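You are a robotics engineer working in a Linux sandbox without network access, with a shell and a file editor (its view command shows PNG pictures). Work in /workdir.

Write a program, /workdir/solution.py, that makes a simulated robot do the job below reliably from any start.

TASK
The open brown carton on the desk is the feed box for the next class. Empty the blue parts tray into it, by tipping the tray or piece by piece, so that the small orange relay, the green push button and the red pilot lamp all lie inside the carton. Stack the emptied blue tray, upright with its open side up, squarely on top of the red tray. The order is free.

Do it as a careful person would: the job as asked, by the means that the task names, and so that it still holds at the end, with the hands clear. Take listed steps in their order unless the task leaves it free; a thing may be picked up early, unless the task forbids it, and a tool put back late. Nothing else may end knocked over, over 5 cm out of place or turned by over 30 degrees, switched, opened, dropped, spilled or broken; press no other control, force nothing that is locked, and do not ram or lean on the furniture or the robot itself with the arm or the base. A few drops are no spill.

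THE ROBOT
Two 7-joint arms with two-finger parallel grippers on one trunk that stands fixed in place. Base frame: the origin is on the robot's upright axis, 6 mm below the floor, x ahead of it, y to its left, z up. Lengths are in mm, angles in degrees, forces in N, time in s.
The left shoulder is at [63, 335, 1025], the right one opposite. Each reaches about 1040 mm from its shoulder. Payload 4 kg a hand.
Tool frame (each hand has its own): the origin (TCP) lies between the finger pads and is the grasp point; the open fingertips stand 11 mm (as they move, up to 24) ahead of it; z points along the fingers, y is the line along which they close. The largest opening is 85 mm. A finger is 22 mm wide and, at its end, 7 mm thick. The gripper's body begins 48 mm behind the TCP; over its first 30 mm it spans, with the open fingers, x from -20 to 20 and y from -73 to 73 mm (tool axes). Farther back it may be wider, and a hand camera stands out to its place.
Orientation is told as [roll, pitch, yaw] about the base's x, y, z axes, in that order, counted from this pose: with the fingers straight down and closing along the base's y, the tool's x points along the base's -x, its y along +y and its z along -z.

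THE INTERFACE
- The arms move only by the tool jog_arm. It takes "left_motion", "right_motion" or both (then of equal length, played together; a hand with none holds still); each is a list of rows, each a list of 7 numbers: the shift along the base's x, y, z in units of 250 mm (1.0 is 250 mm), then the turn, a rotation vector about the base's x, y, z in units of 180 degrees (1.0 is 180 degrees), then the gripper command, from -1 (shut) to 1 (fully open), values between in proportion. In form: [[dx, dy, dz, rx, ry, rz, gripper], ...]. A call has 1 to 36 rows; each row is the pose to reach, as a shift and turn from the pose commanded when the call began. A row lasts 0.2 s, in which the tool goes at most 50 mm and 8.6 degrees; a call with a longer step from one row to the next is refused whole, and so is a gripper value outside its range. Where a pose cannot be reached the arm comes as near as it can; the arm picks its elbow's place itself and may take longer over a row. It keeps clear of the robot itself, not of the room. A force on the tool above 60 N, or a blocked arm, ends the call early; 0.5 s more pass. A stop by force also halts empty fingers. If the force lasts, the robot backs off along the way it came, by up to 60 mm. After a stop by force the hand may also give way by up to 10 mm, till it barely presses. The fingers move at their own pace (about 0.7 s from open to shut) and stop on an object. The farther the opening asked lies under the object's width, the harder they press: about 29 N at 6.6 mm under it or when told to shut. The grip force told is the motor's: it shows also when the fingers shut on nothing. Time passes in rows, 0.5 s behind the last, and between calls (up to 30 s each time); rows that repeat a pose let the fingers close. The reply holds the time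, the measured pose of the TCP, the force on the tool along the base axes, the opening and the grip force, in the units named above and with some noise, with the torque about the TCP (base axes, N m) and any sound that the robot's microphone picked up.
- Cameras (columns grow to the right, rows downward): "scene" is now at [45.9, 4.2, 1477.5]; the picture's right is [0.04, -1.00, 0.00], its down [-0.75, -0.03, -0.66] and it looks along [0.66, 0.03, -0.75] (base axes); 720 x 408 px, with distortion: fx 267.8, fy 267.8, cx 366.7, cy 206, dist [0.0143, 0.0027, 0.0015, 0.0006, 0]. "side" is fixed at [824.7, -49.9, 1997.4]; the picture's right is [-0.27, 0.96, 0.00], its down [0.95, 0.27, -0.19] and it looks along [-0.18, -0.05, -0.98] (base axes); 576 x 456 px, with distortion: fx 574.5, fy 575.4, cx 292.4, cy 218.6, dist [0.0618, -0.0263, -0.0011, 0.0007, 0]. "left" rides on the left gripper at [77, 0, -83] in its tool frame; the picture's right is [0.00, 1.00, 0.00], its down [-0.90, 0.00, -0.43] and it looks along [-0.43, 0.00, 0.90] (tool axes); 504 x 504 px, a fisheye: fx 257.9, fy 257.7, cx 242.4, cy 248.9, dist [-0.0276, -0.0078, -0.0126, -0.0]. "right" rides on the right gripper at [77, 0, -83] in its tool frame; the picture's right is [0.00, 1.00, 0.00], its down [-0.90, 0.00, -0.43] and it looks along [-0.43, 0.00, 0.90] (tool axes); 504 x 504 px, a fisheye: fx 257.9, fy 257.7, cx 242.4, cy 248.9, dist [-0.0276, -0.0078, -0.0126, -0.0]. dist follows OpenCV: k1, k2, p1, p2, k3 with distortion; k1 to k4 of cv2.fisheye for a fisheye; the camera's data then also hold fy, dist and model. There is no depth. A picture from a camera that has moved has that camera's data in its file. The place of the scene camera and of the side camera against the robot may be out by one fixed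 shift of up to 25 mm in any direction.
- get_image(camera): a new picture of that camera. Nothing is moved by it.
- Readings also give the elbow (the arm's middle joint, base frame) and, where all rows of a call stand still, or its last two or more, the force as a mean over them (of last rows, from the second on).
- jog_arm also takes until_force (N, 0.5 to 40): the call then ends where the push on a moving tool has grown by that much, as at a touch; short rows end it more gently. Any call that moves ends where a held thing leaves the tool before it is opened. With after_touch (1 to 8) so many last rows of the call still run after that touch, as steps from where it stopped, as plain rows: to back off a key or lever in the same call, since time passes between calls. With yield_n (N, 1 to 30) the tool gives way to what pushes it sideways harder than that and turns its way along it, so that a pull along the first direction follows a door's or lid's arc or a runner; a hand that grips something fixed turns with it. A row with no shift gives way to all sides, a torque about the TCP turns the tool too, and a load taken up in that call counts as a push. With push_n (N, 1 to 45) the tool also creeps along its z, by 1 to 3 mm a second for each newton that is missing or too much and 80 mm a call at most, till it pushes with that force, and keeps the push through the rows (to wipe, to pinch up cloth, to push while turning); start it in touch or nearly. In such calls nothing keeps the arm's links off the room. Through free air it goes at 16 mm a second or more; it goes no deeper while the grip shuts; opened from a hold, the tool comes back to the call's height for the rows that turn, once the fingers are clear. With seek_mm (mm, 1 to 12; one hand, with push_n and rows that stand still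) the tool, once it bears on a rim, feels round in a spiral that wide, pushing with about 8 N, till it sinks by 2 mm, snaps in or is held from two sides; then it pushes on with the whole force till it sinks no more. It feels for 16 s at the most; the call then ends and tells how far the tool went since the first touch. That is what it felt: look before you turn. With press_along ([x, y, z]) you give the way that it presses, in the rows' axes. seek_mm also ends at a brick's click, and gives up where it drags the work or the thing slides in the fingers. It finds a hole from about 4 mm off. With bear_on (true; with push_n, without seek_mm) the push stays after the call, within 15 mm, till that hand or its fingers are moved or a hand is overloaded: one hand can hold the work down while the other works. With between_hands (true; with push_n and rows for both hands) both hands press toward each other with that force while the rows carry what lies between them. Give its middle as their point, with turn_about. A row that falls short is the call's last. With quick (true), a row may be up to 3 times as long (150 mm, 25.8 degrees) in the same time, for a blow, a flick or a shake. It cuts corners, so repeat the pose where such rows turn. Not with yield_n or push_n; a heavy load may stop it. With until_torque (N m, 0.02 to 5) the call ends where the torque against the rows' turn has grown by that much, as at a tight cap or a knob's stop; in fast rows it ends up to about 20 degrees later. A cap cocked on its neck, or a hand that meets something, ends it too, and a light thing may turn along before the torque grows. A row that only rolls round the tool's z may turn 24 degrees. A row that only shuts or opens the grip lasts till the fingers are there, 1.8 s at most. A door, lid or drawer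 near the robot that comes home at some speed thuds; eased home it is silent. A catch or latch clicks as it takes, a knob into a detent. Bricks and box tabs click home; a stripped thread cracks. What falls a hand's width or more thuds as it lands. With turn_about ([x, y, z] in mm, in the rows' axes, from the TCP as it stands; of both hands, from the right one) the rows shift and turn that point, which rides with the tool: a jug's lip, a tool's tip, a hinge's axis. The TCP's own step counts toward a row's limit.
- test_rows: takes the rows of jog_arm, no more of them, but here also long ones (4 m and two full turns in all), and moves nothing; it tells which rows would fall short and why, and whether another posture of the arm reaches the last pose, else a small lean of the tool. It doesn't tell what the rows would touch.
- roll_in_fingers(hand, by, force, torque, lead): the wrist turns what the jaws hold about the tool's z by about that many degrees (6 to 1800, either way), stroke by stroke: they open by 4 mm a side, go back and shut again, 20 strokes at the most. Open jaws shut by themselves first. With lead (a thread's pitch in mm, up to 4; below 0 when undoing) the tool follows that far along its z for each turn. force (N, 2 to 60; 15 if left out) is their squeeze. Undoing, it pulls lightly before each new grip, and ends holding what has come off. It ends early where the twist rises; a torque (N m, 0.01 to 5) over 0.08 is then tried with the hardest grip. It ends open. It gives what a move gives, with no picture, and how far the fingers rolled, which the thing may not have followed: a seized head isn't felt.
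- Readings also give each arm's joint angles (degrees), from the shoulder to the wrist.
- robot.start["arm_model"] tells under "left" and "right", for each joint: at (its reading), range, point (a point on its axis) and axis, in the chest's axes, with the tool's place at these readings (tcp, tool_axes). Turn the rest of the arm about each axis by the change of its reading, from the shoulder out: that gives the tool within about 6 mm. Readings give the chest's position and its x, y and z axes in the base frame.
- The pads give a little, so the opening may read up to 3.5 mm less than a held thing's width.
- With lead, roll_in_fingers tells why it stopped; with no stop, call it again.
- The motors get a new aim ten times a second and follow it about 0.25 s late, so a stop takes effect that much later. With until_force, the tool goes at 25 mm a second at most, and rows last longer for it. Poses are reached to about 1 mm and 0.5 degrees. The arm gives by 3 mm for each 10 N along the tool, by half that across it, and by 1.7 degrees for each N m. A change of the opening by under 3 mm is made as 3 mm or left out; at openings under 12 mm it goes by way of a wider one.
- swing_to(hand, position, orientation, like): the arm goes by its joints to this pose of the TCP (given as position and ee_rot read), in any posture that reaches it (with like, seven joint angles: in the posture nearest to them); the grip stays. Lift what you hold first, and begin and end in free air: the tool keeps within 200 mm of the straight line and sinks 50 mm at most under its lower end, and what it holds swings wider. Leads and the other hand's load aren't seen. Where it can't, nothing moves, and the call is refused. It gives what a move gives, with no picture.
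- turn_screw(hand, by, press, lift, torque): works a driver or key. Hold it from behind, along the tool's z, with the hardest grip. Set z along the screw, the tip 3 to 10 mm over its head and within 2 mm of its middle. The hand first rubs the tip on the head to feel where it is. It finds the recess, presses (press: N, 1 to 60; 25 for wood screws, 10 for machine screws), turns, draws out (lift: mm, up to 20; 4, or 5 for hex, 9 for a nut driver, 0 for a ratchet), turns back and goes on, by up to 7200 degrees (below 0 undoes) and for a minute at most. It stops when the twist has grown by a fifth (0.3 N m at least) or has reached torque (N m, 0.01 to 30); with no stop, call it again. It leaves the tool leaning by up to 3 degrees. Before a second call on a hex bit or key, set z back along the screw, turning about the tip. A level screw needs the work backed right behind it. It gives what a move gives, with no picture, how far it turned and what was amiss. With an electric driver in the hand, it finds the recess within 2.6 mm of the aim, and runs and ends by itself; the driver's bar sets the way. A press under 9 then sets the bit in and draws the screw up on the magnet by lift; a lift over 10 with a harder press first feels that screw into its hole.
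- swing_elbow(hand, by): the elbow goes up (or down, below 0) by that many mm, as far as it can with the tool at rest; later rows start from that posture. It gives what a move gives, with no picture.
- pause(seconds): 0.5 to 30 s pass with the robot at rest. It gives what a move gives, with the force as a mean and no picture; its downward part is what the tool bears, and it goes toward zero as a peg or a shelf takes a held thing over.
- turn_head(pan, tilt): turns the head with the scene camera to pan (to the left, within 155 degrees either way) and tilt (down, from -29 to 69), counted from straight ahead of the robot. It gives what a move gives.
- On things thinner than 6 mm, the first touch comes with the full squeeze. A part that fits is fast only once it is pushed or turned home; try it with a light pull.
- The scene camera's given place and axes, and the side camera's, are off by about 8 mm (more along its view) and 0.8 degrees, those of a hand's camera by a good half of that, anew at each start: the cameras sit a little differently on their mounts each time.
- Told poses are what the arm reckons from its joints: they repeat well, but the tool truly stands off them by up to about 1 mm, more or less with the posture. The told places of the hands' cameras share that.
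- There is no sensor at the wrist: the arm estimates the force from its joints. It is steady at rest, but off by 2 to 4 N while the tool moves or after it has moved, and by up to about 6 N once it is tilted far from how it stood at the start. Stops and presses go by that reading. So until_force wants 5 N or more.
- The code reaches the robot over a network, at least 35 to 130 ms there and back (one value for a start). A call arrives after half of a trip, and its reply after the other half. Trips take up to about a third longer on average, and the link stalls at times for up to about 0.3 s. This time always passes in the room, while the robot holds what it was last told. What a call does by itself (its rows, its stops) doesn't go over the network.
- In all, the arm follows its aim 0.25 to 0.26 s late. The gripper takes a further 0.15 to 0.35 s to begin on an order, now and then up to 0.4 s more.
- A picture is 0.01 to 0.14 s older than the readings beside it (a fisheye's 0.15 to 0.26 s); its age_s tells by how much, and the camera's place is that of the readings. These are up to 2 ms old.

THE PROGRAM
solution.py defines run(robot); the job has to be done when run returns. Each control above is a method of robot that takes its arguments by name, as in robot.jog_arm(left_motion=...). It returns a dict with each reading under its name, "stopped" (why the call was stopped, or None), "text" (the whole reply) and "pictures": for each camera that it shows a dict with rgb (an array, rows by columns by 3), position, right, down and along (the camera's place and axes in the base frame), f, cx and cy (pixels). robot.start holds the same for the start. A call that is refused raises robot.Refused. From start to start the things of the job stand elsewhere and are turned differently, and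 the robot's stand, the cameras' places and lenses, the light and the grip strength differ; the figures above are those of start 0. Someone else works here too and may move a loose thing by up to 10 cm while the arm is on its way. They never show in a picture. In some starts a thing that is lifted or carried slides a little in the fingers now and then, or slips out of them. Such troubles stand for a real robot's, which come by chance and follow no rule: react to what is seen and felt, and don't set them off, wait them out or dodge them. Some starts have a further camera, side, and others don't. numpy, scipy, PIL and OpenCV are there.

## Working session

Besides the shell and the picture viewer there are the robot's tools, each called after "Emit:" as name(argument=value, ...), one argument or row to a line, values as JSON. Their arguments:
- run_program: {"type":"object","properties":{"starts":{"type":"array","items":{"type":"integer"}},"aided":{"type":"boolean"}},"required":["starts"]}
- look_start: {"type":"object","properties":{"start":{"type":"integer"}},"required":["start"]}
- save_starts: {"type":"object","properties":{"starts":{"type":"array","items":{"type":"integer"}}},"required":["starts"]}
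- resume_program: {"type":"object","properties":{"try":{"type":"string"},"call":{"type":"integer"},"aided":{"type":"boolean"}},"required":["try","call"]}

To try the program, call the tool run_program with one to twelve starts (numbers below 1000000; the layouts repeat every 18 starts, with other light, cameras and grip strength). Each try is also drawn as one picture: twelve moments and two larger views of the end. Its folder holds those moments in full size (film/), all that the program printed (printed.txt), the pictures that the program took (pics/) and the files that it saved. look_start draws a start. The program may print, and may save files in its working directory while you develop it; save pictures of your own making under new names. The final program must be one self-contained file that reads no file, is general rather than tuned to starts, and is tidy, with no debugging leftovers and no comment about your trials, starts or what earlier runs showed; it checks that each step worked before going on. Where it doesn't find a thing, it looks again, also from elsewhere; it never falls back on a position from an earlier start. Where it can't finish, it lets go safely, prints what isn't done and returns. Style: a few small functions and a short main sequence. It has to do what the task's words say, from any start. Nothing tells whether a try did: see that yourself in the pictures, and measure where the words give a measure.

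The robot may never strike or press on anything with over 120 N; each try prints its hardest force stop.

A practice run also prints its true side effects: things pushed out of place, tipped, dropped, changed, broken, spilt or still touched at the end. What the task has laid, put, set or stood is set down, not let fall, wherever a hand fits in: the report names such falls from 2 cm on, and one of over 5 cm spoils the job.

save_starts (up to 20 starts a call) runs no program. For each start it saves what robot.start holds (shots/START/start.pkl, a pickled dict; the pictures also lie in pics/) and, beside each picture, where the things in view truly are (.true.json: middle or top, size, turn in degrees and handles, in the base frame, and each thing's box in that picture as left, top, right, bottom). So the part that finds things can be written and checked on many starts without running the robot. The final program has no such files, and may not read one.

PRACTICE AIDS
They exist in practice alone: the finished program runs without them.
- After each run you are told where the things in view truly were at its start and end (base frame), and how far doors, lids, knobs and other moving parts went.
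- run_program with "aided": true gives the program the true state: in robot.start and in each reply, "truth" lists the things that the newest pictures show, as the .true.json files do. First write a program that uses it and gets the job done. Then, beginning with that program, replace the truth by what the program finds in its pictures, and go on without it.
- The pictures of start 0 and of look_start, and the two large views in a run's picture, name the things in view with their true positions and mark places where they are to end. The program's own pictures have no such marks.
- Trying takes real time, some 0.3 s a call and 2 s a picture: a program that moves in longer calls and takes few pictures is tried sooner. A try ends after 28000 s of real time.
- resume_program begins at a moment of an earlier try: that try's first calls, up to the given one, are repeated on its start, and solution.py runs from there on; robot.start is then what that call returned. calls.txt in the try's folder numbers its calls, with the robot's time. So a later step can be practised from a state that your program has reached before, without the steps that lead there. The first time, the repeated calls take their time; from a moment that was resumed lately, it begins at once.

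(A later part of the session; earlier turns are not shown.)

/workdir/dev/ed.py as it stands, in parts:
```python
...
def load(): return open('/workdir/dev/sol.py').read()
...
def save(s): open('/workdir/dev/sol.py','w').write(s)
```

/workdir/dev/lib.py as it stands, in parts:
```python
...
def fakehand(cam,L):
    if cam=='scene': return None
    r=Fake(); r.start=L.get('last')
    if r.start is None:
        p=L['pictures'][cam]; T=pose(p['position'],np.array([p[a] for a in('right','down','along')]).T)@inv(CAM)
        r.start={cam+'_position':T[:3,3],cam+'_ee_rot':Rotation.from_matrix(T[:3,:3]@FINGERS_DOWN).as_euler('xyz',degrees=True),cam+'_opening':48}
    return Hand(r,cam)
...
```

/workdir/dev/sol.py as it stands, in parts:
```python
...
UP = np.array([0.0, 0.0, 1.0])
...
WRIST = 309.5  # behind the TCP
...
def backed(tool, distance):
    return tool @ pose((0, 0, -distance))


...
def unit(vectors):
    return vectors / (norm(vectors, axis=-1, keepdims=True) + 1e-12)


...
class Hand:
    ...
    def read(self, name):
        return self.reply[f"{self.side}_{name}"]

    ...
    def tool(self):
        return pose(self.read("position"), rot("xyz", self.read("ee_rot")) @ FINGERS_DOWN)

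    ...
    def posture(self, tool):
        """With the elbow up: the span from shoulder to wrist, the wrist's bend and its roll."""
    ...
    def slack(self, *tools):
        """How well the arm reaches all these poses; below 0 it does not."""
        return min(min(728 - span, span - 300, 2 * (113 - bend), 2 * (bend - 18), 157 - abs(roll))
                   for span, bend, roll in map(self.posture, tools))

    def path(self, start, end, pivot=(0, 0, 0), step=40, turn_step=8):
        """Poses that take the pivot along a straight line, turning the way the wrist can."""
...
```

Emit:
run_program(
  starts=[1,2,4,6,10],
  aided=true,
)

```text
start 1: the program ran to its end; ended at 176 s after 88 calls; force stops 0; side effects: none; picture: runs/017_start1/film.png
truly, at the start (base frame, mm): relay middle [687.0, 116.0, 825.0], turned -6.0 degrees; open carton middle [689.0, -63.0, 908.0], turned -17.0 degrees; spare button middle [697.0, 204.0, 835.0], turned -6.0 degrees; pilot lamp middle [704.0, 273.0, 838.0], turned -6.0 degrees; parts tray middle [697.0, 204.0, 845.0], turned 84.0 degrees; parts tray middle [614.0, -449.0, 845.0], turned 91.0 degrees
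truly, at the end (base frame, mm): relay middle [630.0, -546.0, 895.0], turned 50.0 degrees; open carton middle [689.0, -63.0, 908.0], turned -17.0 degrees; spare button middle [610.0, -443.0, 905.0], turned 9.0 degrees; pilot lamp middle [584.0, -347.0, 898.0], turned 87.0 degrees; parts tray middle [614.0, -449.0, 915.0], turned 91.0 degrees; parts tray middle [614.0, -449.0, 845.0], turned 91.0 degrees; second clamp meter jaw trigger middle [697.0, 461.0, 827.0], turned to -0.0 degrees (shut 0.0, open 28.0); clamp meter second range knob middle [751.0, 480.0, 855.0], turned to 0.0 degrees (shut 0.0, open 150.0); clamp meter middle [749.0, 480.0, 827.0], turned 84.0 degrees
truly, parts that move: second clamp meter jaw trigger turns from 0 (shut) to 28 (open) degrees: -0 at the start, -0 to -0 on the way, -0 at the end; clamp meter second range knob turns from 0 (shut) to 150 (open) degrees: 0 at the start, 0 to 0 on the way, 0 at the end; second power console voltage knob turns from 0 (shut) to 228 (open) degrees: -0 at the start, -0 to -0 on the way, -0 at the end; second desk left drawer slides from 0 (shut) to 320 (open) mm: 0 at the start, 0 to 0 on the way, 0 at the end; second logic module gate knob turns from 0 (shut) to 100 (open) degrees: -0 at the start, -0 to -0 on the way, -0 at the end; second logic module second input switch turns from -7 (shut) to 7 (open) degrees: -7 at the start, -7 to -7 on the way, -7 at the end; second logic module first input switch turns from -7 (shut) to 7 (open) degrees: -7 at the start, -7 to -7 on the way, -7 at the end; second resistance box hundreds knob turns from 0 (shut) to 270 (open) degrees: 270 at the start, 270 to 270 on the way, 270 at the end
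Done: the three parts are in the carton and the blue tray is stacked on the red one

start 2: the program ran to its end; ended at 118 s after 52 calls; force stops 0; side effects: tray relays tipped; spare on the floor; spare on the floor; spare on the floor; tray relays was dropped, not set down; picture: runs/017_start2/film.png
truly, at the start (base frame, mm): relay middle [656.0, 266.0, 829.0], turned 5.0 degrees; open carton middle [695.0, 40.0, 912.0], turned -110.0 degrees; spare button middle [648.0, 354.0, 839.0], turned 5.0 degrees; pilot lamp middle [642.0, 424.0, 842.0], turned 5.0 degrees; parts tray middle [648.0, 354.0, 849.0], turned 95.0 degrees; parts tray middle [714.0, -318.0, 849.0], turned -22.0 degrees
truly, at the end (base frame, mm): relay middle [-10.0, 573.0, 15.0], turned 164.0 degrees; open carton middle [695.0, 40.0, 912.0], turned -110.0 degrees; spare button middle [611.0, 1078.0, 22.0], turned -55.0 degrees; pilot lamp middle [340.0, -374.0, 18.0], turned 170.0 degrees; parts tray middle [593.0, 244.0, 904.0], turned 63.0 degrees; parts tray middle [714.0, -318.0, 849.0], turned -22.0 degrees; second clamp meter jaw trigger middle [598.0, 606.0, 831.0], turned to -0.0 degrees (shut 0.0, open 28.0); clamp meter second range knob middle [647.0, 635.0, 859.0], turned to 0.0 degrees (shut 0.0, open 150.0); clamp meter middle [645.0, 635.0, 831.0], turned 95.0 degrees; second power console emergency stop button middle [827.0, 602.0, 894.0], slid to 0.0 (shut 0.0, open 8.0); second signal generator waveform knob middle [888.0, 585.0, 1234.0], turned to -0.0 degrees (shut 0.0, open 100.0); second signal generator power switch middle [901.0, 491.0, 1235.0], turned to -7.0 degrees (shut -7.0, open 7.0); second power console stop button middle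 [858.0, 539.0, 894.0], slid to -0.0 (shut 0.0, open 3.0)
truly, parts that move: second clamp meter jaw trigger turns from 0 (shut) to 28 (open) degrees: -0 at the start, -0 to -0 on the way, -0 at the end; clamp meter second range knob turns from 0 (shut) to 150 (open) degrees: 0 at the start, 0 to 0 on the way, 0 at the end; second power console emergency stop button slides from 0 (shut) to 8 (open) mm: 0 at the start, 0 to 0 on the way, 0 at the end; second signal generator waveform knob turns from 0 (shut) to 100 (open) degrees: -0 at the start, -0 to -0 on the way, -0 at the end; second signal generator power switch turns from -7 (shut) to 7 (open) degrees: -7 at the start, -7 to -7 on the way, -7 at the end; second power console stop button slides from 0 (shut) to 3 (open) mm: -0 at the start, -0 to -0 on the way, -0 at the end; second power console voltage knob turns from 0 (shut) to 228 (open) degrees: -0 at the start, -0 to -0 on the way, -0 at the end; second logic module first input switch turns from -7 (shut) to 7 (open) degrees: -7 at the start, -7 to -7 on the way, -7 at the end
Stopped: no hand gets at the blue tray
Not done: the blue tray is not stacked on the red one

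start 4: the program ran to its end; ended at 178 s after 93 calls; force stops 0; side effects: torn carton was pushed out of place; picture: runs/017_start4/film.png
truly, at the start (base frame, mm): relay middle [754.0, 149.0, 821.0], turned -6.0 degrees; open carton middle [752.0, -64.0, 904.0], turned 0.0 degrees; spare button middle [763.0, 237.0, 831.0], turned -6.0 degrees; pilot lamp middle [771.0, 306.0, 833.0], turned -6.0 degrees; parts tray middle [763.0, 237.0, 841.0], turned 84.0 degrees; parts tray middle [669.0, -465.0, 841.0], turned 84.0 degrees
truly, at the end (base frame, mm): relay middle [689.0, -376.0, 894.0], turned -9.0 degrees; open carton middle [743.0, -286.0, 904.0], turned -7.0 degrees; spare button middle [639.0, -375.0, 898.0], turned -97.0 degrees; pilot lamp middle [737.0, -384.0, 894.0], turned -106.0 degrees; parts tray middle [667.0, -488.0, 911.0], turned 83.0 degrees; parts tray middle [666.0, -488.0, 841.0], turned 83.0 degrees; second clamp meter jaw trigger middle [763.0, 494.0, 823.0], turned to -0.0 degrees (shut 0.0, open 28.0); clamp meter second range knob middle [817.0, 512.0, 850.0], turned to 0.0 degrees (shut 0.0, open 150.0)
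truly, parts that move: second clamp meter jaw trigger turns from 0 (shut) to 28 (open) degrees: -0 at the start, -0 to -0 on the way, -0 at the end; clamp meter second range knob turns from 0 (shut) to 150 (open) degrees: 0 at the start, 0 to 0 on the way, 0 at the end; second power console voltage knob turns from 0 (shut) to 228 (open) degrees: -0 at the start, -0 to -0 on the way, -0 at the end; second logic module second input switch turns from -7 (shut) to 7 (open) degrees: -7 at the start, -7 to -7 on the way, -7 at the end; second logic module first input switch turns from -7 (shut) to 7 (open) degrees: -7 at the start, -7 to -7 on the way, -7 at the end; second logic module gate knob turns from 0 (shut) to 100 (open) degrees: -0 at the start, -0 to -0 on the way, -0 at the end; second power console start button slides from 0 (shut) to 3 (open) mm: -0 at the start, -0 to -0 on the way, -0 at the end; second signal generator power switch turns from -7 (shut) to 7 (open) degrees: -7 at the start, -7 to -7 on the way, -7 at the end
Done: the three parts are in the carton and the blue tray is stacked on the red one

start 6: the program ran to its end; ended at 270 s after 143 calls; force stops 0; side effects: tray relays tipped; torn carton was pushed out of place; tray relays was dropped, not set down; picture: runs/017_start6/film.png
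truly, at the start (base frame, mm): relay middle [620.0, 240.0, 829.0], turned 6.0 degrees; open carton middle [620.0, -24.0, 913.0], turned 6.0 degrees; spare button middle [611.0, 327.0, 840.0], turned 6.0 degrees; pilot lamp middle [604.0, 397.0, 842.0], turned 6.0 degrees; parts tray middle [611.0, 327.0, 850.0], turned 96.0 degrees; parts tray middle [680.0, -325.0, 850.0], turned 129.0 degrees
truly, at the end (base frame, mm): relay middle [527.0, 0.0, 835.0], turned -68.0 degrees; open carton middle [614.0, -133.0, 913.0], turned 24.0 degrees; spare button middle [490.0, -12.0, 841.0], turned -69.0 degrees; pilot lamp middle [462.0, -32.0, 848.0], turned 77.0 degrees; parts tray middle [570.0, 1.0, 911.0], turned -159.0 degrees; parts tray middle [687.0, -348.0, 850.0], turned 126.0 degrees; clamp meter second range knob middle [606.0, 608.0, 859.0], turned to 0.0 degrees (shut 0.0, open 150.0); second clamp meter jaw trigger middle [558.0, 579.0, 832.0], turned to -0.0 degrees (shut 0.0, open 28.0); clamp meter middle [604.0, 608.0, 832.0], turned 96.0 degrees; second signal generator waveform knob middle [884.0, 629.0, 1235.0], turned to -0.0 degrees (shut 0.0, open 100.0); second power console emergency stop button middle [822.0, 645.0, 895.0], slid to 0.0 (shut 0.0, open 8.0); second signal generator power switch middle [898.0, 535.0, 1235.0], turned to -7.0 degrees (shut -7.0, open 7.0); second power console stop button middle [855.0, 583.0, 895.0], slid to -0.0 (shut 0.0, open 3.0); second power console start button middle [860.0, 526.0, 895.0], slid to -0.0 (shut 0.0, open 3.0)
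truly, parts that move: clamp meter second range knob turns from 0 (shut) to 150 (open) degrees: 0 at the start, 0 to 0 on the way, 0 at the end; second clamp meter jaw trigger turns from 0 (shut) to 28 (open) degrees: -0 at the start, -0 to -0 on the way, -0 at the end; second signal generator waveform knob turns from 0 (shut) to 100 (open) degrees: -0 at the start, -0 to -0 on the way, -0 at the end; second power console emergency stop button slides from 0 (shut) to 8 (open) mm: 0 at the start, 0 to 0 on the way, 0 at the end; second signal generator power switch turns from -7 (shut) to 7 (open) degrees: -7 at the start, -7 to -7 on the way, -7 at the end; second power console stop button slides from 0 (shut) to 3 (open) mm: -0 at the start, -0 to -0 on the way, -0 at the end; second power console start button slides from 0 (shut) to 3 (open) mm: -0 at the start, -0 to -0 on the way, -0 at the end; second power console voltage knob turns from 0 (shut) to 228 (open) degrees: -0 at the start, -0 to -0 on the way, -0 at the end
Stopped: no hand gets at the blue tray
Not done: the blue tray is not stacked on the red one

start 10: the program ran to its end; ended at 204 s after 117 calls; force stops 0; side effects: torn carton was pushed out of place; picture: runs/017_start10/film.png
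truly, at the start (base frame, mm): relay middle [700.0, 94.0, 825.0], turned 5.0 degrees; open carton middle [646.0, -103.0, 909.0], turned 2.0 degrees; spare button middle [693.0, 182.0, 836.0], turned 5.0 degrees; pilot lamp middle [687.0, 252.0, 838.0], turned 5.0 degrees; parts tray middle [693.0, 182.0, 846.0], turned 95.0 degrees; parts tray middle [727.0, -352.0, 846.0], turned -178.0 degrees
truly, at the end (base frame, mm): relay middle [802.0, -397.0, 895.0], turned -36.0 degrees; open carton middle [634.0, -173.0, 909.0], turned -4.0 degrees; spare button middle [797.0, -351.0, 906.0], turned -126.0 degrees; pilot lamp middle [843.0, -403.0, 898.0], turned -152.0 degrees; parts tray middle [729.0, -354.0, 916.0], turned 2.0 degrees; parts tray middle [727.0, -353.0, 846.0], turned -178.0 degrees; clamp meter second range knob middle [693.0, 463.0, 855.0], turned to 0.0 degrees (shut 0.0, open 150.0); second clamp meter jaw trigger middle [644.0, 435.0, 828.0], turned to -0.0 degrees (shut 0.0, open 28.0); clamp meter middle [691.0, 463.0, 828.0], turned 95.0 degrees; second power console emergency stop button middle [857.0, 607.0, 891.0], slid to 0.0 (shut 0.0, open 8.0)
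truly, parts that move: clamp meter second range knob turns from 0 (shut) to 150 (open) degrees: 0 at the start, 0 to 0 on the way, 0 at the end; second clamp meter jaw trigger turns from 0 (shut) to 28 (open) degrees: -0 at the start, -0 to -0 on the way, -0 at the end; second power console emergency stop button slides from 0 (shut) to 8 (open) mm: 0 at the start, 0 to 0 on the way, 0 at the end; second power console voltage knob turns from 0 (shut) to 228 (open) degrees: -0 at the start, -0 to -0 on the way, -0 at the end; second logic module gate knob turns from 0 (shut) to 100 (open) degrees: -0 at the start, -0 to -0 on the way, -0 at the end; second logic module second input switch turns from -7 (shut) to 7 (open) degrees: -7 at the start, -7 to -7 on the way, -7 at the end; second resistance box hundreds knob turns from 0 (shut) to 270 (open) degrees: 270 at the start, 270 to 270 on the way, 270 at the end; second logic module first input switch turns from -7 (shut) to 7 (open) degrees: -7 at the start, -7 to -7 on the way, -7 at the end
Done: the three parts are in the carton and the blue tray is stacked on the red one
```

```bash
cd /workdir/runs; for r in 017_start4 017_start10; do echo == $r; awk '/^plan_grip/{p=1} p' $r/log.txt | grep -vE 'TRUE (relay|spare|pilot)|ELBOW' | sed -E 's/ q \[[^]]*\]//; s/ [0-9]+\/[0-9.]+\/[0-9.]+//g; s/ r\([^)]*\)//' | cut -c1-170 | head -42; done; grep -l 'the held' */log.txt | tr '\n' ' '
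```

```text
== 017_start4
plan_grip -> [right (-128.0 -8.5 61.5|0.0 45.0 90.0)] 0s
   #25 t66 R take_tray/approach [719.3, 112.5, 1067.4] o 26.4
  look [v11 v12] 5.42 b(764.9 235.6 802.5|0.0 0.0 84.2) c(753.7 -67.2 802.5|-0.0 0.0 -1.3)
   #28 t74 R approach/feel [719.9, 112.6, 903.1] o 26.4
  look [v13 v14] 3.84 b(764.8 233.0 802.5|-0.0 -0.0 84.2) c(754.6 -68.3 802.5|-0.0 0.0 -0.4)
   #31 t79 R take_tray/feel [760.7, 104.6, 863.7] o 26.4
  look [v15 v16] 2.10 b(765.8 233.0 802.5|-0.0 0.0 84.4) c(754.6 -67.6 802.5|-0.0 -0.0 -0.9)
   #34 t82 R take_tray/grip [760.7, 104.6, 863.8] o 4.0
take_tray right (-128.0 -8.5 61.5|0.0 45.0 90.0) -> True 2s
   #35 t85 R stack_tray/carry_tray [759.5, 103.6, 1088.0] o 4.0
      TRUE parts tray 762.0 234.0 1062.0 84.0 2
      TRUE parts tray 762.0 234.0 1061.0 84.0 2
  look [v17 v18] 11.09 b(766.8 229.7 1022.4|-3.3 1.7 84.2) c(752.7 -66.7 802.5|-0.0 0.0 -0.8)
INJECT 336
   #38 t88 R stack_tray/carry_tray [747.1, -18.7, 1089.3] o 4.0
   #39 t90 R stack_tray/carry_tray [747.2, -18.9, 1090.4] o 20.1 NOTE heard: thud
   #40 t92 R stack_tray/carry_tray [747.2, -18.9, 1090.4] o 0.0
   #41 t94 R release_tray/grip [747.2, -18.8, 1090.3] o 26.1
   #42 t96 R release_tray/withdraw [711.1, -16.2, 1130.9] o 26.1
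   #43 t100 R park/park [479.7, -560.1, 1130.2] o 26.1
      TRUE open carton 743.0 -286.0 904.0 -7.0 0
      TRUE parts tray 763.0 -75.0 841.0 83.0 0
      TRUE parts tray 666.0 -488.0 841.0 83.0 0
  look [v19] 257.21 b(698.7 -85.5 872.5|0.0 0.0 82.8) c(744.8 -287.6 802.5|-0.0 0.0 -7.1)
stacked -> False 0s
plan_grip -> [right (1.9 88.0 58.1|0.0 9.0 180.0)] 0s
   #45 t104 R take_tray/approach [610.4, -80.8, 1067.7] o 26.1
  look [v20 v21] 96.66 b(763.4 -76.2 802.5|-0.0 -0.0 83.3) c(744.8 -287.6 802.5|-0.0 0.0 -7.1)
   #49 t108 R take_tray/withdraw [609.7, -89.6, 1121.8] o 26.1
take_tray right (1.9 88.0 58.1|0.0 9.0 180.0) -> False 1s
   #50 t112 R park/park [480.6, -559.8, 1129.9] o 26.1
  look [v22] 0.00 b(763.4 -76.2 802.5|-0.0 -0.0 83.3) c(744.8 -287.6 802.5|-0.0 0.0 -7.1)
stacked -> False 0s
plan_grip -> [right (3.7 88.0 58.6|0.0 18.0 180.0)] 0s
   #52 t116 R take_tray/approach [673.6, -78.8, 1067.2] o 26.1
  look [v23 v24] 1.10 b(763.9 -76.3 802.5|-0.0 0.0 83.0) c(745.2 -287.6 802.5|-0.0 0.0 -7.2)
   #56 t126 R approach/feel [674.6, -79.0, 913.1] o 26.1
  look [v25 v26] 1.00 b(763.7 -75.5 802.5|-0.0 -0.0 83.1) c(745.2 -287.6 802.5|-0.0 0.0 -7.2)
   #59 t130 R take_tray/feel [676.8, -61.6, 860.8] o 26.1
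  look [v27 v28] 0.39 b(763.6 -75.2 802.5|-0.0 -0.0 83.1) c(745.2 -287.6 802.5|-0.0 0.0 -7.2)
   #62 t132 R take_tray/grip [676.8, -61.6, 861.1] o 4.0
take_tray right (3.7 88.0 58.6|0.0 18.0 180.0) -> True 1s
== 017_start10
plan_grip -> [right (7.1 88.0 60.3|0.0 36.0 180.0)] 0s
   #23 t64 R take_tray/approach [606.6, 149.6, 1075.1] o 26.0
  look [v11 v12] 1.12 b(693.1 182.6 810.1|-0.0 0.0 94.9) c(646.3 -103.3 810.1|-0.0 -0.0 2.6)
   #26 t72 R approach/feel [606.9, 149.3, 915.1] o 26.0
  look [v13 v14] 0.68 b(692.6 182.5 810.1|-0.0 -0.0 94.9) c(646.3 -103.3 810.1|-0.0 -0.0 2.6)
   #29 t76 R take_tray/feel [604.9, 181.7, 870.1] o 26.0
  look [v15 v16] 0.45 b(692.2 182.8 810.1|-0.0 -0.0 94.9) c(646.3 -103.3 810.1|-0.0 -0.0 2.6)
   #32 t78 R take_tray/grip [604.9, 181.8, 870.3] o 4.0
take_tray right (7.1 88.0 60.3|0.0 36.0 180.0) -> True 1s
   #33 t82 R stack_tray/carry_tray [604.3, 182.3, 1095.3] o 4.0
      TRUE parts tray 692.0 182.0 1069.0 95.0 1
  look [v17 v18] 1.64 b(691.4 183.2 1034.1|0.5 0.2 94.9) c(646.3 -103.3 810.1|-0.0 -0.0 2.6)
INJECT 299
   #36 t85 R stack_tray/carry_tray [620.1, 106.0, 1097.4] o 4.0
   #37 t87 R stack_tray/carry_tray [620.4, 106.1, 1098.1] o 20.1 NOTE heard: thud
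   #38 t89 R stack_tray/carry_tray [620.4, 106.1, 1098.1] o 0.0
   #39 t91 R release_tray/grip [620.4, 106.1, 1098.1] o 26.0
   #40 t92 R release_tray/withdraw [615.7, 79.4, 1145.9] o 26.0
   #41 t97 R park/park [479.4, -560.4, 1130.0] o 26.0
      TRUE open carton 633.0 -174.0 909.0 -4.0 0
      TRUE parts tray 690.0 59.0 846.0 85.0 0
      TRUE parts tray 727.0 -353.0 846.0 -178.0 0
  look [v19] 246.56 b(690.5 59.2 810.1|-0.0 0.0 85.5) c(633.6 -175.9 810.1|-0.0 0.0 -4.3)
stacked -> False 0s
plan_grip -> [left (128.0 -3.7 58.6|0.0 18.0 90.0)] 0s
   #43 t101 L take_tray/approach [687.2, 187.7, 1074.8] o 26.0
  look [v20 v21] 0.82 b(690.6 59.4 810.1|-0.0 -0.0 85.5) c(633.7 -175.9 810.1|-0.0 0.0 -4.3)
   #46 t109 L approach/feel [687.3, 188.2, 921.6] o 25.7
  look [v22 v23] 0.48 b(691.1 59.4 810.1|-0.0 -0.0 85.5) c(633.7 -175.9 810.1|-0.0 0.0 -4.3)
   #49 t113 L take_tray/feel [704.7, 186.5, 868.1] o 25.7
  look [v24 v25] 0.17 b(691.1 59.4 810.1|-0.0 -0.0 85.6) c(633.7 -175.9 810.1|-0.0 0.0 -4.3)
   #52 t116 L take_tray/grip [704.6, 186.6, 868.2] o 4.0
take_tray left (128.0 -3.7 58.6|0.0 18.0 90.0) -> True 1s
   #53 t119 L stack_tray/carry_tray [704.5, 187.0, 1093.4] o 4.0
      TRUE parts tray 690.0 60.0 1069.0 86.0 1
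  look [v26 v27] 1.97 b(690.9 60.5 1033.6|0.1 -0.6 85.6) c(633.5 -175.4 810.1|0.0 0.0 -4.3)
   #56 t122 L stack_tray/carry_tray [640.1, 128.0, 1093.4] o 4.0
      TRUE parts tray 639.0 0.0 1071.0 91.0 0
  look [v28 v29] 1.99 b(640.4 -0.6 1035.9|-1.0 0.5 91.4) c(633.8 -175.3 810.1|0.0 0.0 -4.2)
plan_grip -> [right (-128.0 -1.9 58.1|0.0 9.0 90.0)] 0s
   #59 t127 R take_tray/approach [634.7, -127.1, 1149.3] o 26.0
  look [v30 v31] 2.23 b(640.4 -1.2 1036.2|-1.1 -0.1 91.6) c(633.0 -175.2 810.1|-0.0 -0.0 -4.2)
011_start4/log.txt 011_start6/log.txt 011_start7/log.txt 012_start11/log.txt 012_start13/log.txt 012_start6/log.txt 012_start7/log.txt 013_start14/log.txt 013_start7/log.txt 015_start17/log.txt 015_start20/log.txt 015_start24/log.txt 016_start35/log.txt 017_start6/log.txt 
```

View /workdir/runs/017_start6/film.png

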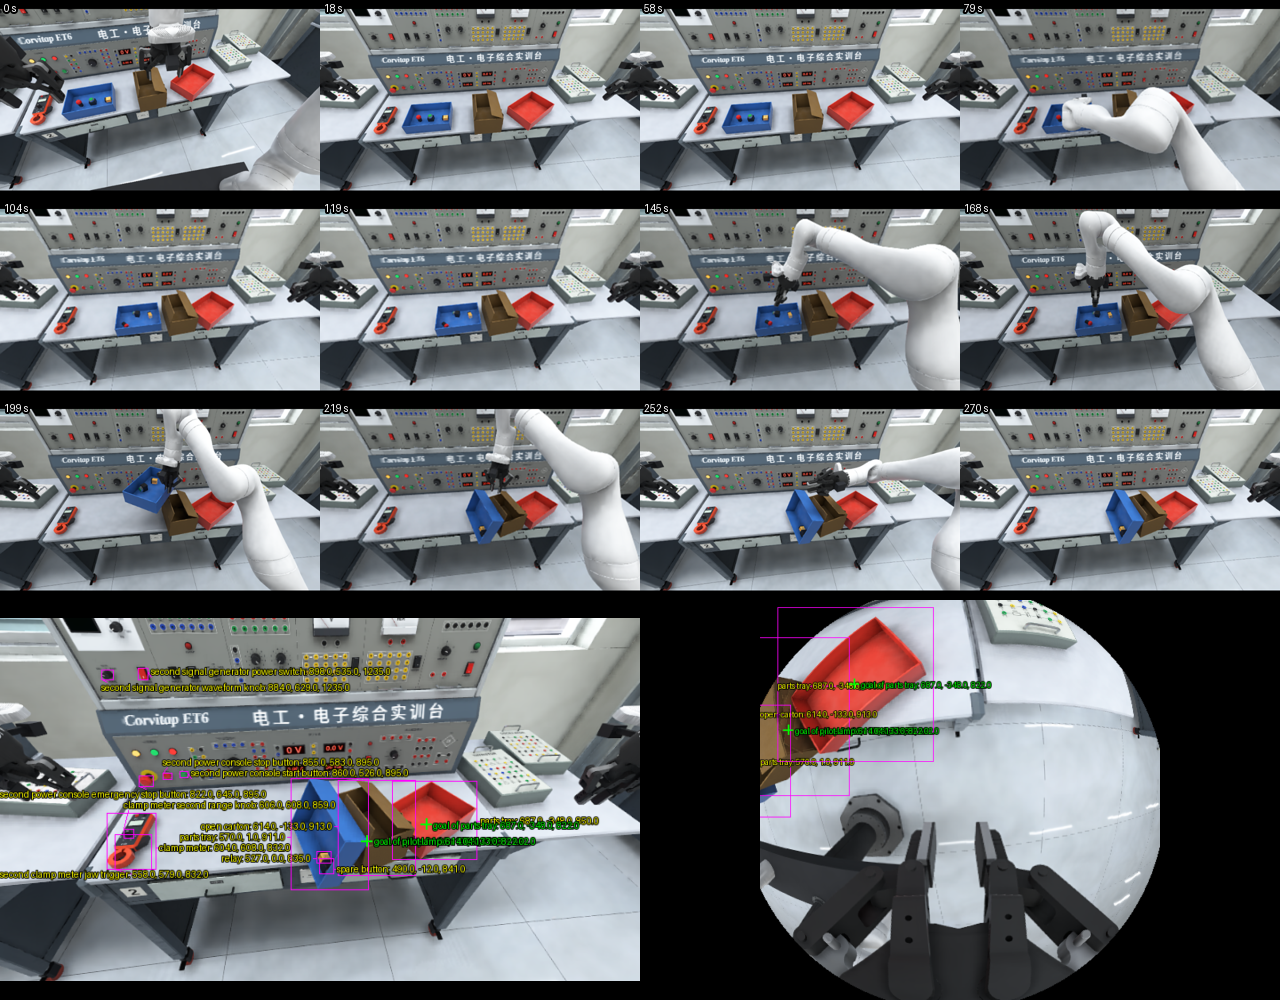

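```bash
cd /workdir/runs; python - <<'E'
import re,glob,numpy as np
for f in sorted(glob.glob('01*/log.txt')):
    g={}; out=[]
    for l in open(f):
        m=re.match(r'   #(\d+) t(\d+) (\w) (\S+) (\[[^]]*\]) o (\S+)(.*)',l)
        if not m: continue
        p=np.array(eval(m[5]))
        if 'grip' in m[4] and ('pick' in m[4] or 'take' in m[4] or m[4].startswith('grip')): g[m[3]]=(p,int(m[2]),m[6])
        if 'the held' in m[7] and m[3] in g: d=p-g[m[3]][0]; out.append('w%s dz%d dxy%d t%d'%(g[m[3]][2],d[2],np.hypot(*d[:2]),int(m[2])-g[m[3]][1]))
    if out: print(f[:-8],'; '.join(out))
E
r=017_start6; awk '/^INJECT/{p=1} p' $r/log.txt | grep -vE 'TRUE (relay|spare|pilot)|ELBOW' | sed -E 's/ q \[[^]]*\]//; s/ r\(.*//; s/ c\(.*//' | cut -c1-200 | head -75
```

```text
011_start4 w38.0 dz226 dxy44 t3; w4.0 dz224 dxy0 t3
011_start6 w29.9 dz233 dxy69 t5
011_start7 w30.0 dz94 dxy0 t1
012_start11 w4.0 dz116 dxy0 t2; w4.0 dz110 dxy0 t2; w4.0 dz112 dxy0 t1; w4.0 dz225 dxy127 t6
012_start13 w36.0 dz231 dxy74 t3
012_start6 w29.9 dz187 dxy1 t2
012_start7 w30.0 dz142 dxy0 t2; w32.0 dz189 dxy162 t3; w0.0 dz0 dxy0 t0; w45.2 dz76 dxy36 t1; w44.9 dz88 dxy33 t2
013_start14 w29.9 dz106 dxy0 t2; w36.0 dz112 dxy25 t2
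013_start7 w30.4 dz173 dxy0 t2
015_start17 w36.0 dz149 dxy8 t2; w46.1 dz109 dxy10 t2; w45.1 dz152 dxy10 t2; w4.1 dz109 dxy0 t2; w4.1 dz225 dxy0 t2
015_start20 w4.0 dz108 dxy0 t2
015_start24 w30.4 dz235 dxy0 t3
016_start35 w36.1 dz89 dxy8 t1; w29.9 dz106 dxy2 t1; w36.1 dz105 dxy3 t1; w38.7 dz95 dxy13 t1; w29.9 dz102 dxy9 t2; w36.7 dz135 dxy68 t7; w37.6 dz230 dxy18 t4
017_start6 w4.0 dz93 dxy0 t2
INJECT 378
   #40 t92 R stack_tray/carry_tray [669.4, 55.0, 1099.8] o 4.0
   #41 t94 R stack_tray/carry_tray [669.3, 54.6, 1100.5] o 20.2 NOTE heard: thud
   #42 t96 R stack_tray/carry_tray [669.3, 54.6, 1100.5] o 0.0
   #43 t98 R release_tray/grip [669.3, 54.6, 1100.5] o 25.9
   #44 t100 R release_tray/withdraw [633.6, 45.0, 1141.3] o 25.9
   #45 t104 R park/park [480.1, -559.7, 1129.9] o 25.9
      TRUE open carton 615.0 -97.0 913.0 12.0 0
      TRUE parts tray 600.0 146.0 850.0 99.0 0
  look [v19] 194.97 b(525.2 143.6 886.2|0.0 0.0 98.7) 96/0.74/0.00
stacked -> False 0s
plan_grip -> [right (8.5 88.0 61.5|0.0 45.0 180.0)] 0s
   #47 t110 R take_tray/approach [442.8, 100.6, 1080.8] o 25.9
  look [v20 v21] 102.61 b(600.1 146.3 816.2|-0.0 0.0 98.6) 146/0.94/0.00
   #51 t114 R take_tray/withdraw [448.6, 61.8, 1120.0] o 25.9
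take_tray right (8.5 88.0 61.5|0.0 45.0 180.0) -> False 1s
   #52 t119 R park/park [479.7, -560.0, 1129.5] o 25.9
  look [v22] 0.00 b(600.1 146.3 816.2|-0.0 0.0 98.6) 93/1.00/0.00
stacked -> False 0s
plan_grip -> [right (5.4 88.0 59.3|0.0 27.0 180.0)] 0s
   #54 t124 R take_tray/approach [516.6, 114.2, 1081.2] o 25.9
  look [v23 v24] 1.43 b(600.7 146.9 816.2|0.0 0.0 98.8) 135/0.99/0.00
   #57 t132 R approach/feel [516.4, 113.1, 925.0] o 25.9
  look [v25 v26] 1.07 b(601.1 146.4 816.2|-0.0 0.0 98.7) 180/0.95/0.00
   #60 t136 R take_tray/feel [513.1, 139.0, 875.6] o 25.9
  look [v27 v28] 0.59 b(600.9 147.0 816.2|-0.0 0.0 98.7) 275/0.88/0.00
   #63 t138 R take_tray/grip [513.1, 139.0, 875.7] o 4.0
take_tray right (5.4 88.0 59.3|0.0 27.0 180.0) -> True 1s
   #64 t140 R stack_tray/carry_tray [512.6, 138.3, 969.3] o 0.0 STOP stopped in row 4 (right hand): the held thing left the tool; the commanded pose is now the measured one [-2.6, -0.7, -1.8] NOTE sto
   #66 t143 R release_tray/grip [512.6, 138.5, 968.9] o 25.9
   #67 t145 R release_tray/withdraw [516.1, 113.5, 1081.1] o 25.9
   #68 t150 R park/park [480.5, -559.7, 1130.5] o 25.9
      TRUE parts tray 598.0 145.0 850.0 99.0 0
  look [v29] 81.12 b(523.3 142.7 886.2|-0.0 0.0 98.8) 96/0.74/0.00
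stacked -> False 0s
plan_grip -> [right (8.5 88.0 61.5|0.0 45.0 180.0)] 0s
   #70 t156 R take_tray/approach [440.8, 99.0, 1081.1] o 25.9
  look [v30 v31] 102.90 b(597.7 145.4 816.2|-0.0 0.0 99.2) 170/0.95/0.00
   #73 t158 R take_tray/withdraw [446.6, 60.3, 1119.8] o 25.9
take_tray right (8.5 88.0 61.5|0.0 45.0 180.0) -> False 1s
   #74 t163 R park/park [480.6, -559.9, 1129.7] o 25.9
  look [v32] 0.00 b(597.7 145.4 816.2|-0.0 0.0 99.2) 96/1.00/0.00
stacked -> False 0s
plan_grip -> [right (1.9 88.0 58.1|0.0 9.0 180.0)] 0s
   #76 t168 R take_tray/approach [511.5, 124.7, 1080.9] o 25.9
  look [v33 v34] 1.08 b(598.6 145.8 816.2|0.0 -0.0 99.1) 171/1.00/0.00
   #79 t176 R approach/feel [511.8, 124.5, 929.3] o 25.9
  look [v35 v36] 0.73 b(598.9 145.8 816.2|-0.0 -0.0 99.0) 189/0.95/0.00
   #82 t181 R take_tray/feel [512.0, 133.9, 874.3] o 25.9
  look [v37 v38] 0.44 b(599.1 146.0 816.2|-0.0 0.0 99.0) 290/0.87/0.00
   #85 t183 R take_tray/grip [512.0, 133.8, 874.1] o 4.0
take_tray right (1.9 88.0 58.1|0.0 9.0 180.0) -> True 1s
   #86 t186 R stack_tray/carry_tray [511.4, 133.6, 1099.4] o 4.0
      TRUE parts tray 598.0 146.0 1073.0 99.0 1
  look [v39 v40] 4.83 b(597.2 146.4 1038.2|0.8 0.0 99.1) 175/0.94/0.00
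   #89 t191 R stack_tray/carry_tray [581.4, -26.6, 1100.3] o 4.0 NOTE right hand out of reach, approached as far as the arm can: row 15 (row 15: joint 6 at its end (1 is at the shoulder); short by 7.0
   #90 t193 R stack_tray/carry_tray [581.6, -27.0, 1100.2] o 4.0
      TRUE parts tray 625.0 50.0 1075.0 153.0 2
  look [v41 v42] 8.11 b(625.4 49.8 1041.3|0.0 2.9 152.5) 133/0.98/0.01
   #93 t194 R stack_tray/carry_tray [581.6, -27.2, 1099.7] o 4.0 NOTE right hand out of reach, approached as far as the arm can: row 2 (row 2: joint 6 at its end (1 is at the shoulder); short by 3.0 m
   #94 t196 R stack_tray/carry_tray [581.7, -27.3, 1099.7] o 4.0
      TRUE parts tray 624.0 50.0 1075.0 153.0 2
  look [v43 v44] 1.48 b(624.7 50.0 1041.7|-0.2 2.7 153.1) 198/0.98/0.01
   #97 t197 R stack_tray/carry_tray [582.1, -30.5, 1098.2] o 4.0 NOTE right hand out of reach, approached as far as the arm can: row 3 (row 3: joint 6 at its end (1 is at the shoulder); short by 12.0 
   #98 t199 R stack_tray/carry_tray [581.9, -30.2, 1098.4] o 4.0
      TRUE parts tray 624.0 48.0 1075.0 154.0 1
  look [v45 v46] 0.43 b(623.7 48.3 1040.8|-0.5 1.7 153.5) 202/0.99/0.00
   #101 t200 R stack_tray/carry_tray [582.7, -32.9, 1098.4] o 4.0 NOTE right hand out of reach, approached as far as the arm can: row 3 (row 3: joint 6 at its end (1 is at the shoulder); short by 12.0
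   #102 t202 R stack_tray/carry_tray [582.6, -32.8, 1098.5] o 4.0
      TRUE parts tray 624.0 46.0 1074.0 154.0 1
  look [v47 v48] 0.35 b(623.5 45.8 1040.7|-0.4 1.6 154.0) 140/0.96/0.02
   #105 t203 R stack_tray/carry_tray [583.5, -35.1, 1098.0] o 4.0 NOTE right hand out of reach, approached as far as the arm can: row 3 (row 3: joint 6 at its end (1 is at the shoulder); short by 11.0
   #106 t205 R stack_tray/carry_tray [582.9, -35.6, 1098.3] o 4.0
      TRUE parts tray 623.0 44.0 1075.0 155.0 1
  look [v49 v50] 0.64 b(622.8 44.1 1041.2|-0.8 1.2 154.5) 148/0.95/0.01
```

```bash
cd /workdir/runs; r=017_start6; awk '/#74 t/{p=1} p' $r/log.txt | grep -E '^   #|^[a-z]' | sed -E 's/ NOTE right hand out of reach, approached as far as the arm can//' | cut -c1-190 | head -50; grep -A14 'the held' 012_start11/log.txt | tail -15 | cut -c1-200; cat 012_start11/printed.txt
```

```text
   #74 t163 R park/park [480.6, -559.9, 1129.7] o 25.9 q [-17, 16, 22, 73, -12, 84, 38]
stacked -> False 0s
plan_grip -> [right (1.9 88.0 58.1|0.0 9.0 180.0)] 0s
   #76 t168 R take_tray/approach [511.5, 124.7, 1080.9] o 25.9 q [39, 48, -11, 29, 1, 99, 54]
   #79 t176 R approach/feel [511.8, 124.5, 929.3] o 25.9 q [37, 48, -12, 56, 1, 71, 55]
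   #82 t181 R take_tray/feel [512.0, 133.9, 874.3] o 25.9 q [37, 52, -11, 60, 2, 64, 55]
   #85 t183 R take_tray/grip [512.0, 133.8, 874.1] o 4.0 q [37, 52, -12, 59, 2, 65, 55]
take_tray right (1.9 88.0 58.1|0.0 9.0 180.0) -> True 1s
   #86 t186 R stack_tray/carry_tray [511.4, 133.6, 1099.4] o 4.0 q [41, 52, -10, 16, 0, 107, 53]
   #89 t191 R stack_tray/carry_tray [581.4, -26.6, 1100.3] o 4.0 q [26, 52, -8, 14, 0, 116, 122]: row 15 (row 15: joint 6 at its end (1 is at the shoulder); short by 7.0 mm and 2.0 degrees)
   #90 t193 R stack_tray/carry_tray [581.6, -27.0, 1100.2] o 4.0 q [26, 52, -8, 14, 0, 116, 122]
   #93 t194 R stack_tray/carry_tray [581.6, -27.2, 1099.7] o 4.0 q [26, 52, -8, 15, 0, 116, 122]: row 2 (row 2: joint 6 at its end (1 is at the shoulder); short by 3.0 mm and 3.0 degrees)
   #94 t196 R stack_tray/carry_tray [581.7, -27.3, 1099.7] o 4.0 q [26, 52, -8, 15, 0, 116, 122]
   #97 t197 R stack_tray/carry_tray [582.1, -30.5, 1098.2] o 4.0 q [25, 52, -9, 15, -1, 116, 123]: row 3 (row 3: joint 6 at its end (1 is at the shoulder); short by 12.0 mm and 4.0 degrees)
   #98 t199 R stack_tray/carry_tray [581.9, -30.2, 1098.4] o 4.0 q [25, 52, -9, 15, -1, 116, 123]
   #101 t200 R stack_tray/carry_tray [582.7, -32.9, 1098.4] o 4.0 q [25, 53, -9, 15, -1, 117, 124]: row 3 (row 3: joint 6 at its end (1 is at the shoulder); short by 12.0 mm and 3.0 degrees)
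   #102 t202 R stack_tray/carry_tray [582.6, -32.8, 1098.5] o 4.0 q [25, 53, -9, 15, -1, 117, 124]
   #105 t203 R stack_tray/carry_tray [583.5, -35.1, 1098.0] o 4.0 q [24, 53, -9, 14, -1, 117, 124]: row 3 (row 3: joint 6 at its end (1 is at the shoulder); short by 11.0 mm and 3.0 degrees)
   #106 t205 R stack_tray/carry_tray [582.9, -35.6, 1098.3] o 4.0 q [24, 52, -9, 15, -1, 117, 124]
   #109 t206 R stack_tray/carry_tray [583.4, -37.4, 1098.2] o 4.0 q [24, 52, -9, 15, -1, 117, 126]: row 3 (row 3: joint 6 at its end (1 is at the shoulder); short by 11.0 mm and 3.0 degrees)
   #110 t208 R stack_tray/carry_tray [583.6, -37.9, 1097.4] o 4.0 q [24, 52, -9, 15, -1, 117, 126]
   #113 t210 R stack_tray/carry_tray [583.8, -39.8, 1097.0] o 4.0 q [24, 52, -9, 16, -1, 116, 126]: row 3 (row 3: joint 6 at its end (1 is at the shoulder); short by 12.0 mm and 4.0 degrees)
   #114 t211 R put_back/feel [584.0, -41.8, 1100.3] o 4.0 q [22, 53, -21, 14, 9, 118, 125]: row 3 (row 3: joint 6 at its end (1 is at the shoulder); short by 14.0 mm and 4.0 degrees)
   #115 t213 R put_back/feel [583.8, -41.8, 1070.1] o 4.0 q [20, 50, -22, 27, 8, 108, 124] STOP stopped in row 9 (right hand): the force on the tool changed by as much as was asked; the comm
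   #117 t217 R release_tray/grip [584.2, -41.7, 1068.8] o 22.3 q [20, 50, -21, 26, 8, 109, 124]
   #118 t219 R release_tray/withdraw [556.0, -64.9, 1122.6] o 26.3 q [18, 44, -22, 29, 7, 112, 124]
   #119 t225 R park/park [479.9, -559.8, 1130.6] o 26.3 q [-23, 16, 13, 73, -10, 83, 36]
   #121 t229 L look_down/gaze [582.4, 59.1, 1081.1] o 85.3 q [41, 24, 22, 74, -12, 64, 8]
   #124 t232 L look_down/gaze [581.2, -69.8, 1081.2] o 85.3 q [47, 35, 20, 56, -14, 71, 8]
   #127 t238 L look_down/park [480.3, 560.1, 1130.0] o 85.3 q [-4, 18, 42, 74, -19, 86, 45]
   #128 t239 L ELBOW [480.3, 559.9, 1130.2] o 85.3 q [-19, 16, 19, 73, -12, 84, 38] NOTE left hand out of reach, approached as far as the arm can: row 1
   #129 t242 R look_down/gaze [635.5, -324.2, 1081.0] o 85.3 q [4, 22, 6, 76, -4, 62, 2]
   #132 t246 R park/park [479.9, -560.9, 1130.0] o 85.3 q [-24, 16, 12, 73, -9, 83, 36]
stacked -> False 0s
plan_grip -> [right (-0.0 -88.0 58.0|0.0 0.0 -0.0)] 1s
   #133 t251 R take_tray/approach [497.1, -43.3, 1172.2] o 25.9 q [-8, 42, -13, 80, -72, 101, 30]
   #134 t252 R ELBOW [497.0, -43.4, 1172.3] o 25.9 q [-8, 42, -13, 80, -72, 101, 30]: row 1
   #137 t254 R take_tray/withdraw [516.1, -95.0, 1173.4] o 25.9 q [-13, 45, -13, 74, -69, 106, 28]
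take_tray right (-0.0 -88.0 58.0|0.0 0.0 -0.0) -> False 1s
   #138 t258 R park/park [480.1, -559.4, 1130.2] o 25.9 q [-28, 16, 7, 73, -7, 83, 34]
stacked -> False 0s
   #140 t261 L run/withdraw [470.8, 559.8, 1183.9] o 85.3 q [-20, 16, 19, 64, -12, 93, 38]
   #141 t264 L run/feel [479.7, 560.2, 1130.1] o 85.3 q [-20, 16, 19, 73, -11, 84, 38]
   #142 t266 R run/withdraw [470.6, -560.0, 1183.9] o 25.9 q [-28, 16, 7, 64, -8, 92, 34]
   #143 t270 R run/feel [480.0, -559.8, 1130.2] o 25.9 q [-28, 16, 7, 73, -7, 83, 34]
stacked -> False 0s
cpu 23.225708348
   #190 t366 L stack_tray/carry_tray [674.5, 348.3, 1097.6] o 0.0 q [4, 29, 11, 62, -6, 72, -1] STOP stopped in row 8 (left hand): the held thing left the tool; the commanded pose is now the measured 
   #192 t369 L release_tray/grip [674.7, 348.0, 1097.6] o 25.9 q [4, 29, 11, 61, -6, 72, 0]
   #193 t370 L release_tray/move [655.8, 346.7, 1154.6] o 25.9 q [4, 27, 11, 55, -6, 81, -1]
   #194 t372 L release_tray/withdraw [655.8, 346.7, 1154.4] o 25.9 q [4, 27, 11, 55, -6, 81, -1]
   #195 t374 L park/move [400.2, 450.7, 1130.0] o 25.9 q [-8, -1, 15, 93, -4, 79, 23]
      TRUE parts tray 695.0 263.0 849.0 98.0 0
  look [v93] 240.21 b(696.0 263.6 813.7|0.0 0.0 97.9) 141/0.99/0.00 c(692.5 22.9 813.7|0.0 0.0 2.9) 137/0.90/0.01 r(746.1 -297.3 813.7|0.0 -0.0 34.0) 244/0.95/0.00
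stacked -> False 0s
plan_grip -> [left (128.0 -3.7 58.6|0.0 18.0 90.0)] 0s
   #197 t377 L take_tray/move [615.9, 381.3, 1079.3] o 25.9 q [2, 21, 10, 77, -4, 64, 1]
  look [v94 v95] 2.14 b(695.9 261.4 813.7|0.0 -0.0 97.9) 289/0.97/0.00 c(692.1 22.0 813.7|-0.0 0.0 2.5) 236/0.92/0.01 r(746.0 -297.3 813.7|0.0 -0.0 34.0) 244/0.97/0.00
   #200 t385 L take_tray/feel [663.6, 388.1, 928.8] o 25.9 q [0, 34, 8, 85, -6, 43, 3]
  look [v96 v97] 1.77 b(695.6 263.0 813.7|0.0 -0.0 97.8) 274/0.99/0.00 c(692.5 22.8 813.7|0.0 0.0 2.8) 137/0.91/0.02 r(746.1 -297.2 813.7|0.0 -0.0 34.0) 244/0.97/0.00
   #203 t389 L take_tray/feel [681.7, 390.5, 872.0] o 25.9 q [0, 40, 8, 85, -7, 37, 3]
  look [v98 v99] 0.30 b(695.5 262.9 813.7|0.0 0.0 97.8) 278/0.96/0.00 c(692.5 22.8 813.7|0.0 0.0 2.8) 140/0.89/0.02 r(746.1 -297.3 813.7|0.0 -0.0 34.0) 245/0.96/0.00
Not done: the blue tray is not stacked squarely on the red one
```

```bash
cd /workdir/dev; cat > kin.py <<'E'
from lib import *
R=[]
for f in glob.glob('/workdir/runs/01[4-7]*/v*.pkl'):
    L=pickle.load(open(f,'rb')); cam=list(L['pictures'])[0]
    if cam=='scene' or not L.get('last'): continue
    h=fakehand(cam,L); q=h.read('joint angles'); sp,be,ro=h.posture(h.tool)
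    w=backed(h.tool,WRIST)[:3,3]; side=(h.read('elbow')-h.shoulder)@unit(np.cross(UP,w-h.shoulder))
    R.append((h.sign,sp,be,ro,side,*q,*w,*h.tool[:3,2],*h.tool[:3,0]))
np.save('kin.npy',R)
E
python kin.py; python - <<'E'
import numpy as np
from scipy.optimize import least_squares
R=np.load('/workdir/dev/kin.npy'); R=R[(R[:,10]>0)&(abs(R[:,9])<100)]
q4=np.radians(R[:,8]); true=np.sqrt(420.8**2+314.4**2+2*420.8*314.4*np.cos(q4))
for lo,hi in((300,600),(600,700),(700,720),(720,740)):
    m=(R[:,1]>lo)&(R[:,1]<hi); print(lo,m.sum(),'span err',np.percentile((true-R[:,1])[m],(0,5,50,95,100)).round(1),'bend err',np.percentile((R[:,10]-R[:,2])[m],(0,5,50,95,100)).round(1))
print(R[:,8].min(),R[:,1].max())
def e(x): return np.linalg.norm(R[:,12:15]-x[3]*R[:,15:18]-np.c_[0*q4+x[0],R[:,0]*x[1],0*q4+x[2]],axis=1)-true
r=least_squares(e,[60,330,1025,0]); print(r.x,np.percentile(r.fun,(0,5,50,95,100)))
E
python - <<'E'
import sys; sys.path.insert(0,'/workdir/dev')
from lib import *
for n in (40,42,44,50):
    L=pickle.load(open('/workdir/runs/017_start6/v%03d.pkl'%n,'rb')); h=fakehand('right',L); print(np.round(h.posture(h.tool),1),h.read('joint angles'),h.slack(h.tool))
E
```

```text
300 263 span err [-8.1 -7.6 -0.7  3.9  5.1] bend err [-7.  -3.5  0.1 55.1 88. ]
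600 492 span err [-4.7 -2.9 -0.4  1.5  5. ] bend err [-11.1  -2.8   0.1   2.   12.9]
700 65 span err [-2.4 -1.7  0.3  1.2  1.4] bend err [-1.9 -1.4  0.1  0.7  5.8]
720 116 span err [-1.6 -1.1  0.1  0.6  0.7] bend err [-1.4 -0.3  0.2  1.   4.9]
12.5 730.9002391629268
[6.03620155e+01 3.30518724e+02 1.02555134e+03 1.15178615e-01] [-5.73649894 -2.45988255 -0.22766059  2.89209946  7.62614443]
[728.3 107.6  54.3] [40.6, 52.0, -9.6, 15.8, 0.0, 107.4, 52.9] -0.32967000739824925
[728.9 116.2 122.8] [26.1, 52.3, -7.8, 14.5, 0.3, 116.5, 121.7] -6.41799291846948
[729.  116.3 123.4] [25.8, 52.4, -8.1, 14.6, 0.0, 116.3, 122.3] -6.53308963112741
[728.6 116.6 125.6] [24.2, 52.4, -9.0, 15.2, -0.9, 116.6, 124.3] -7.135145479600141
```

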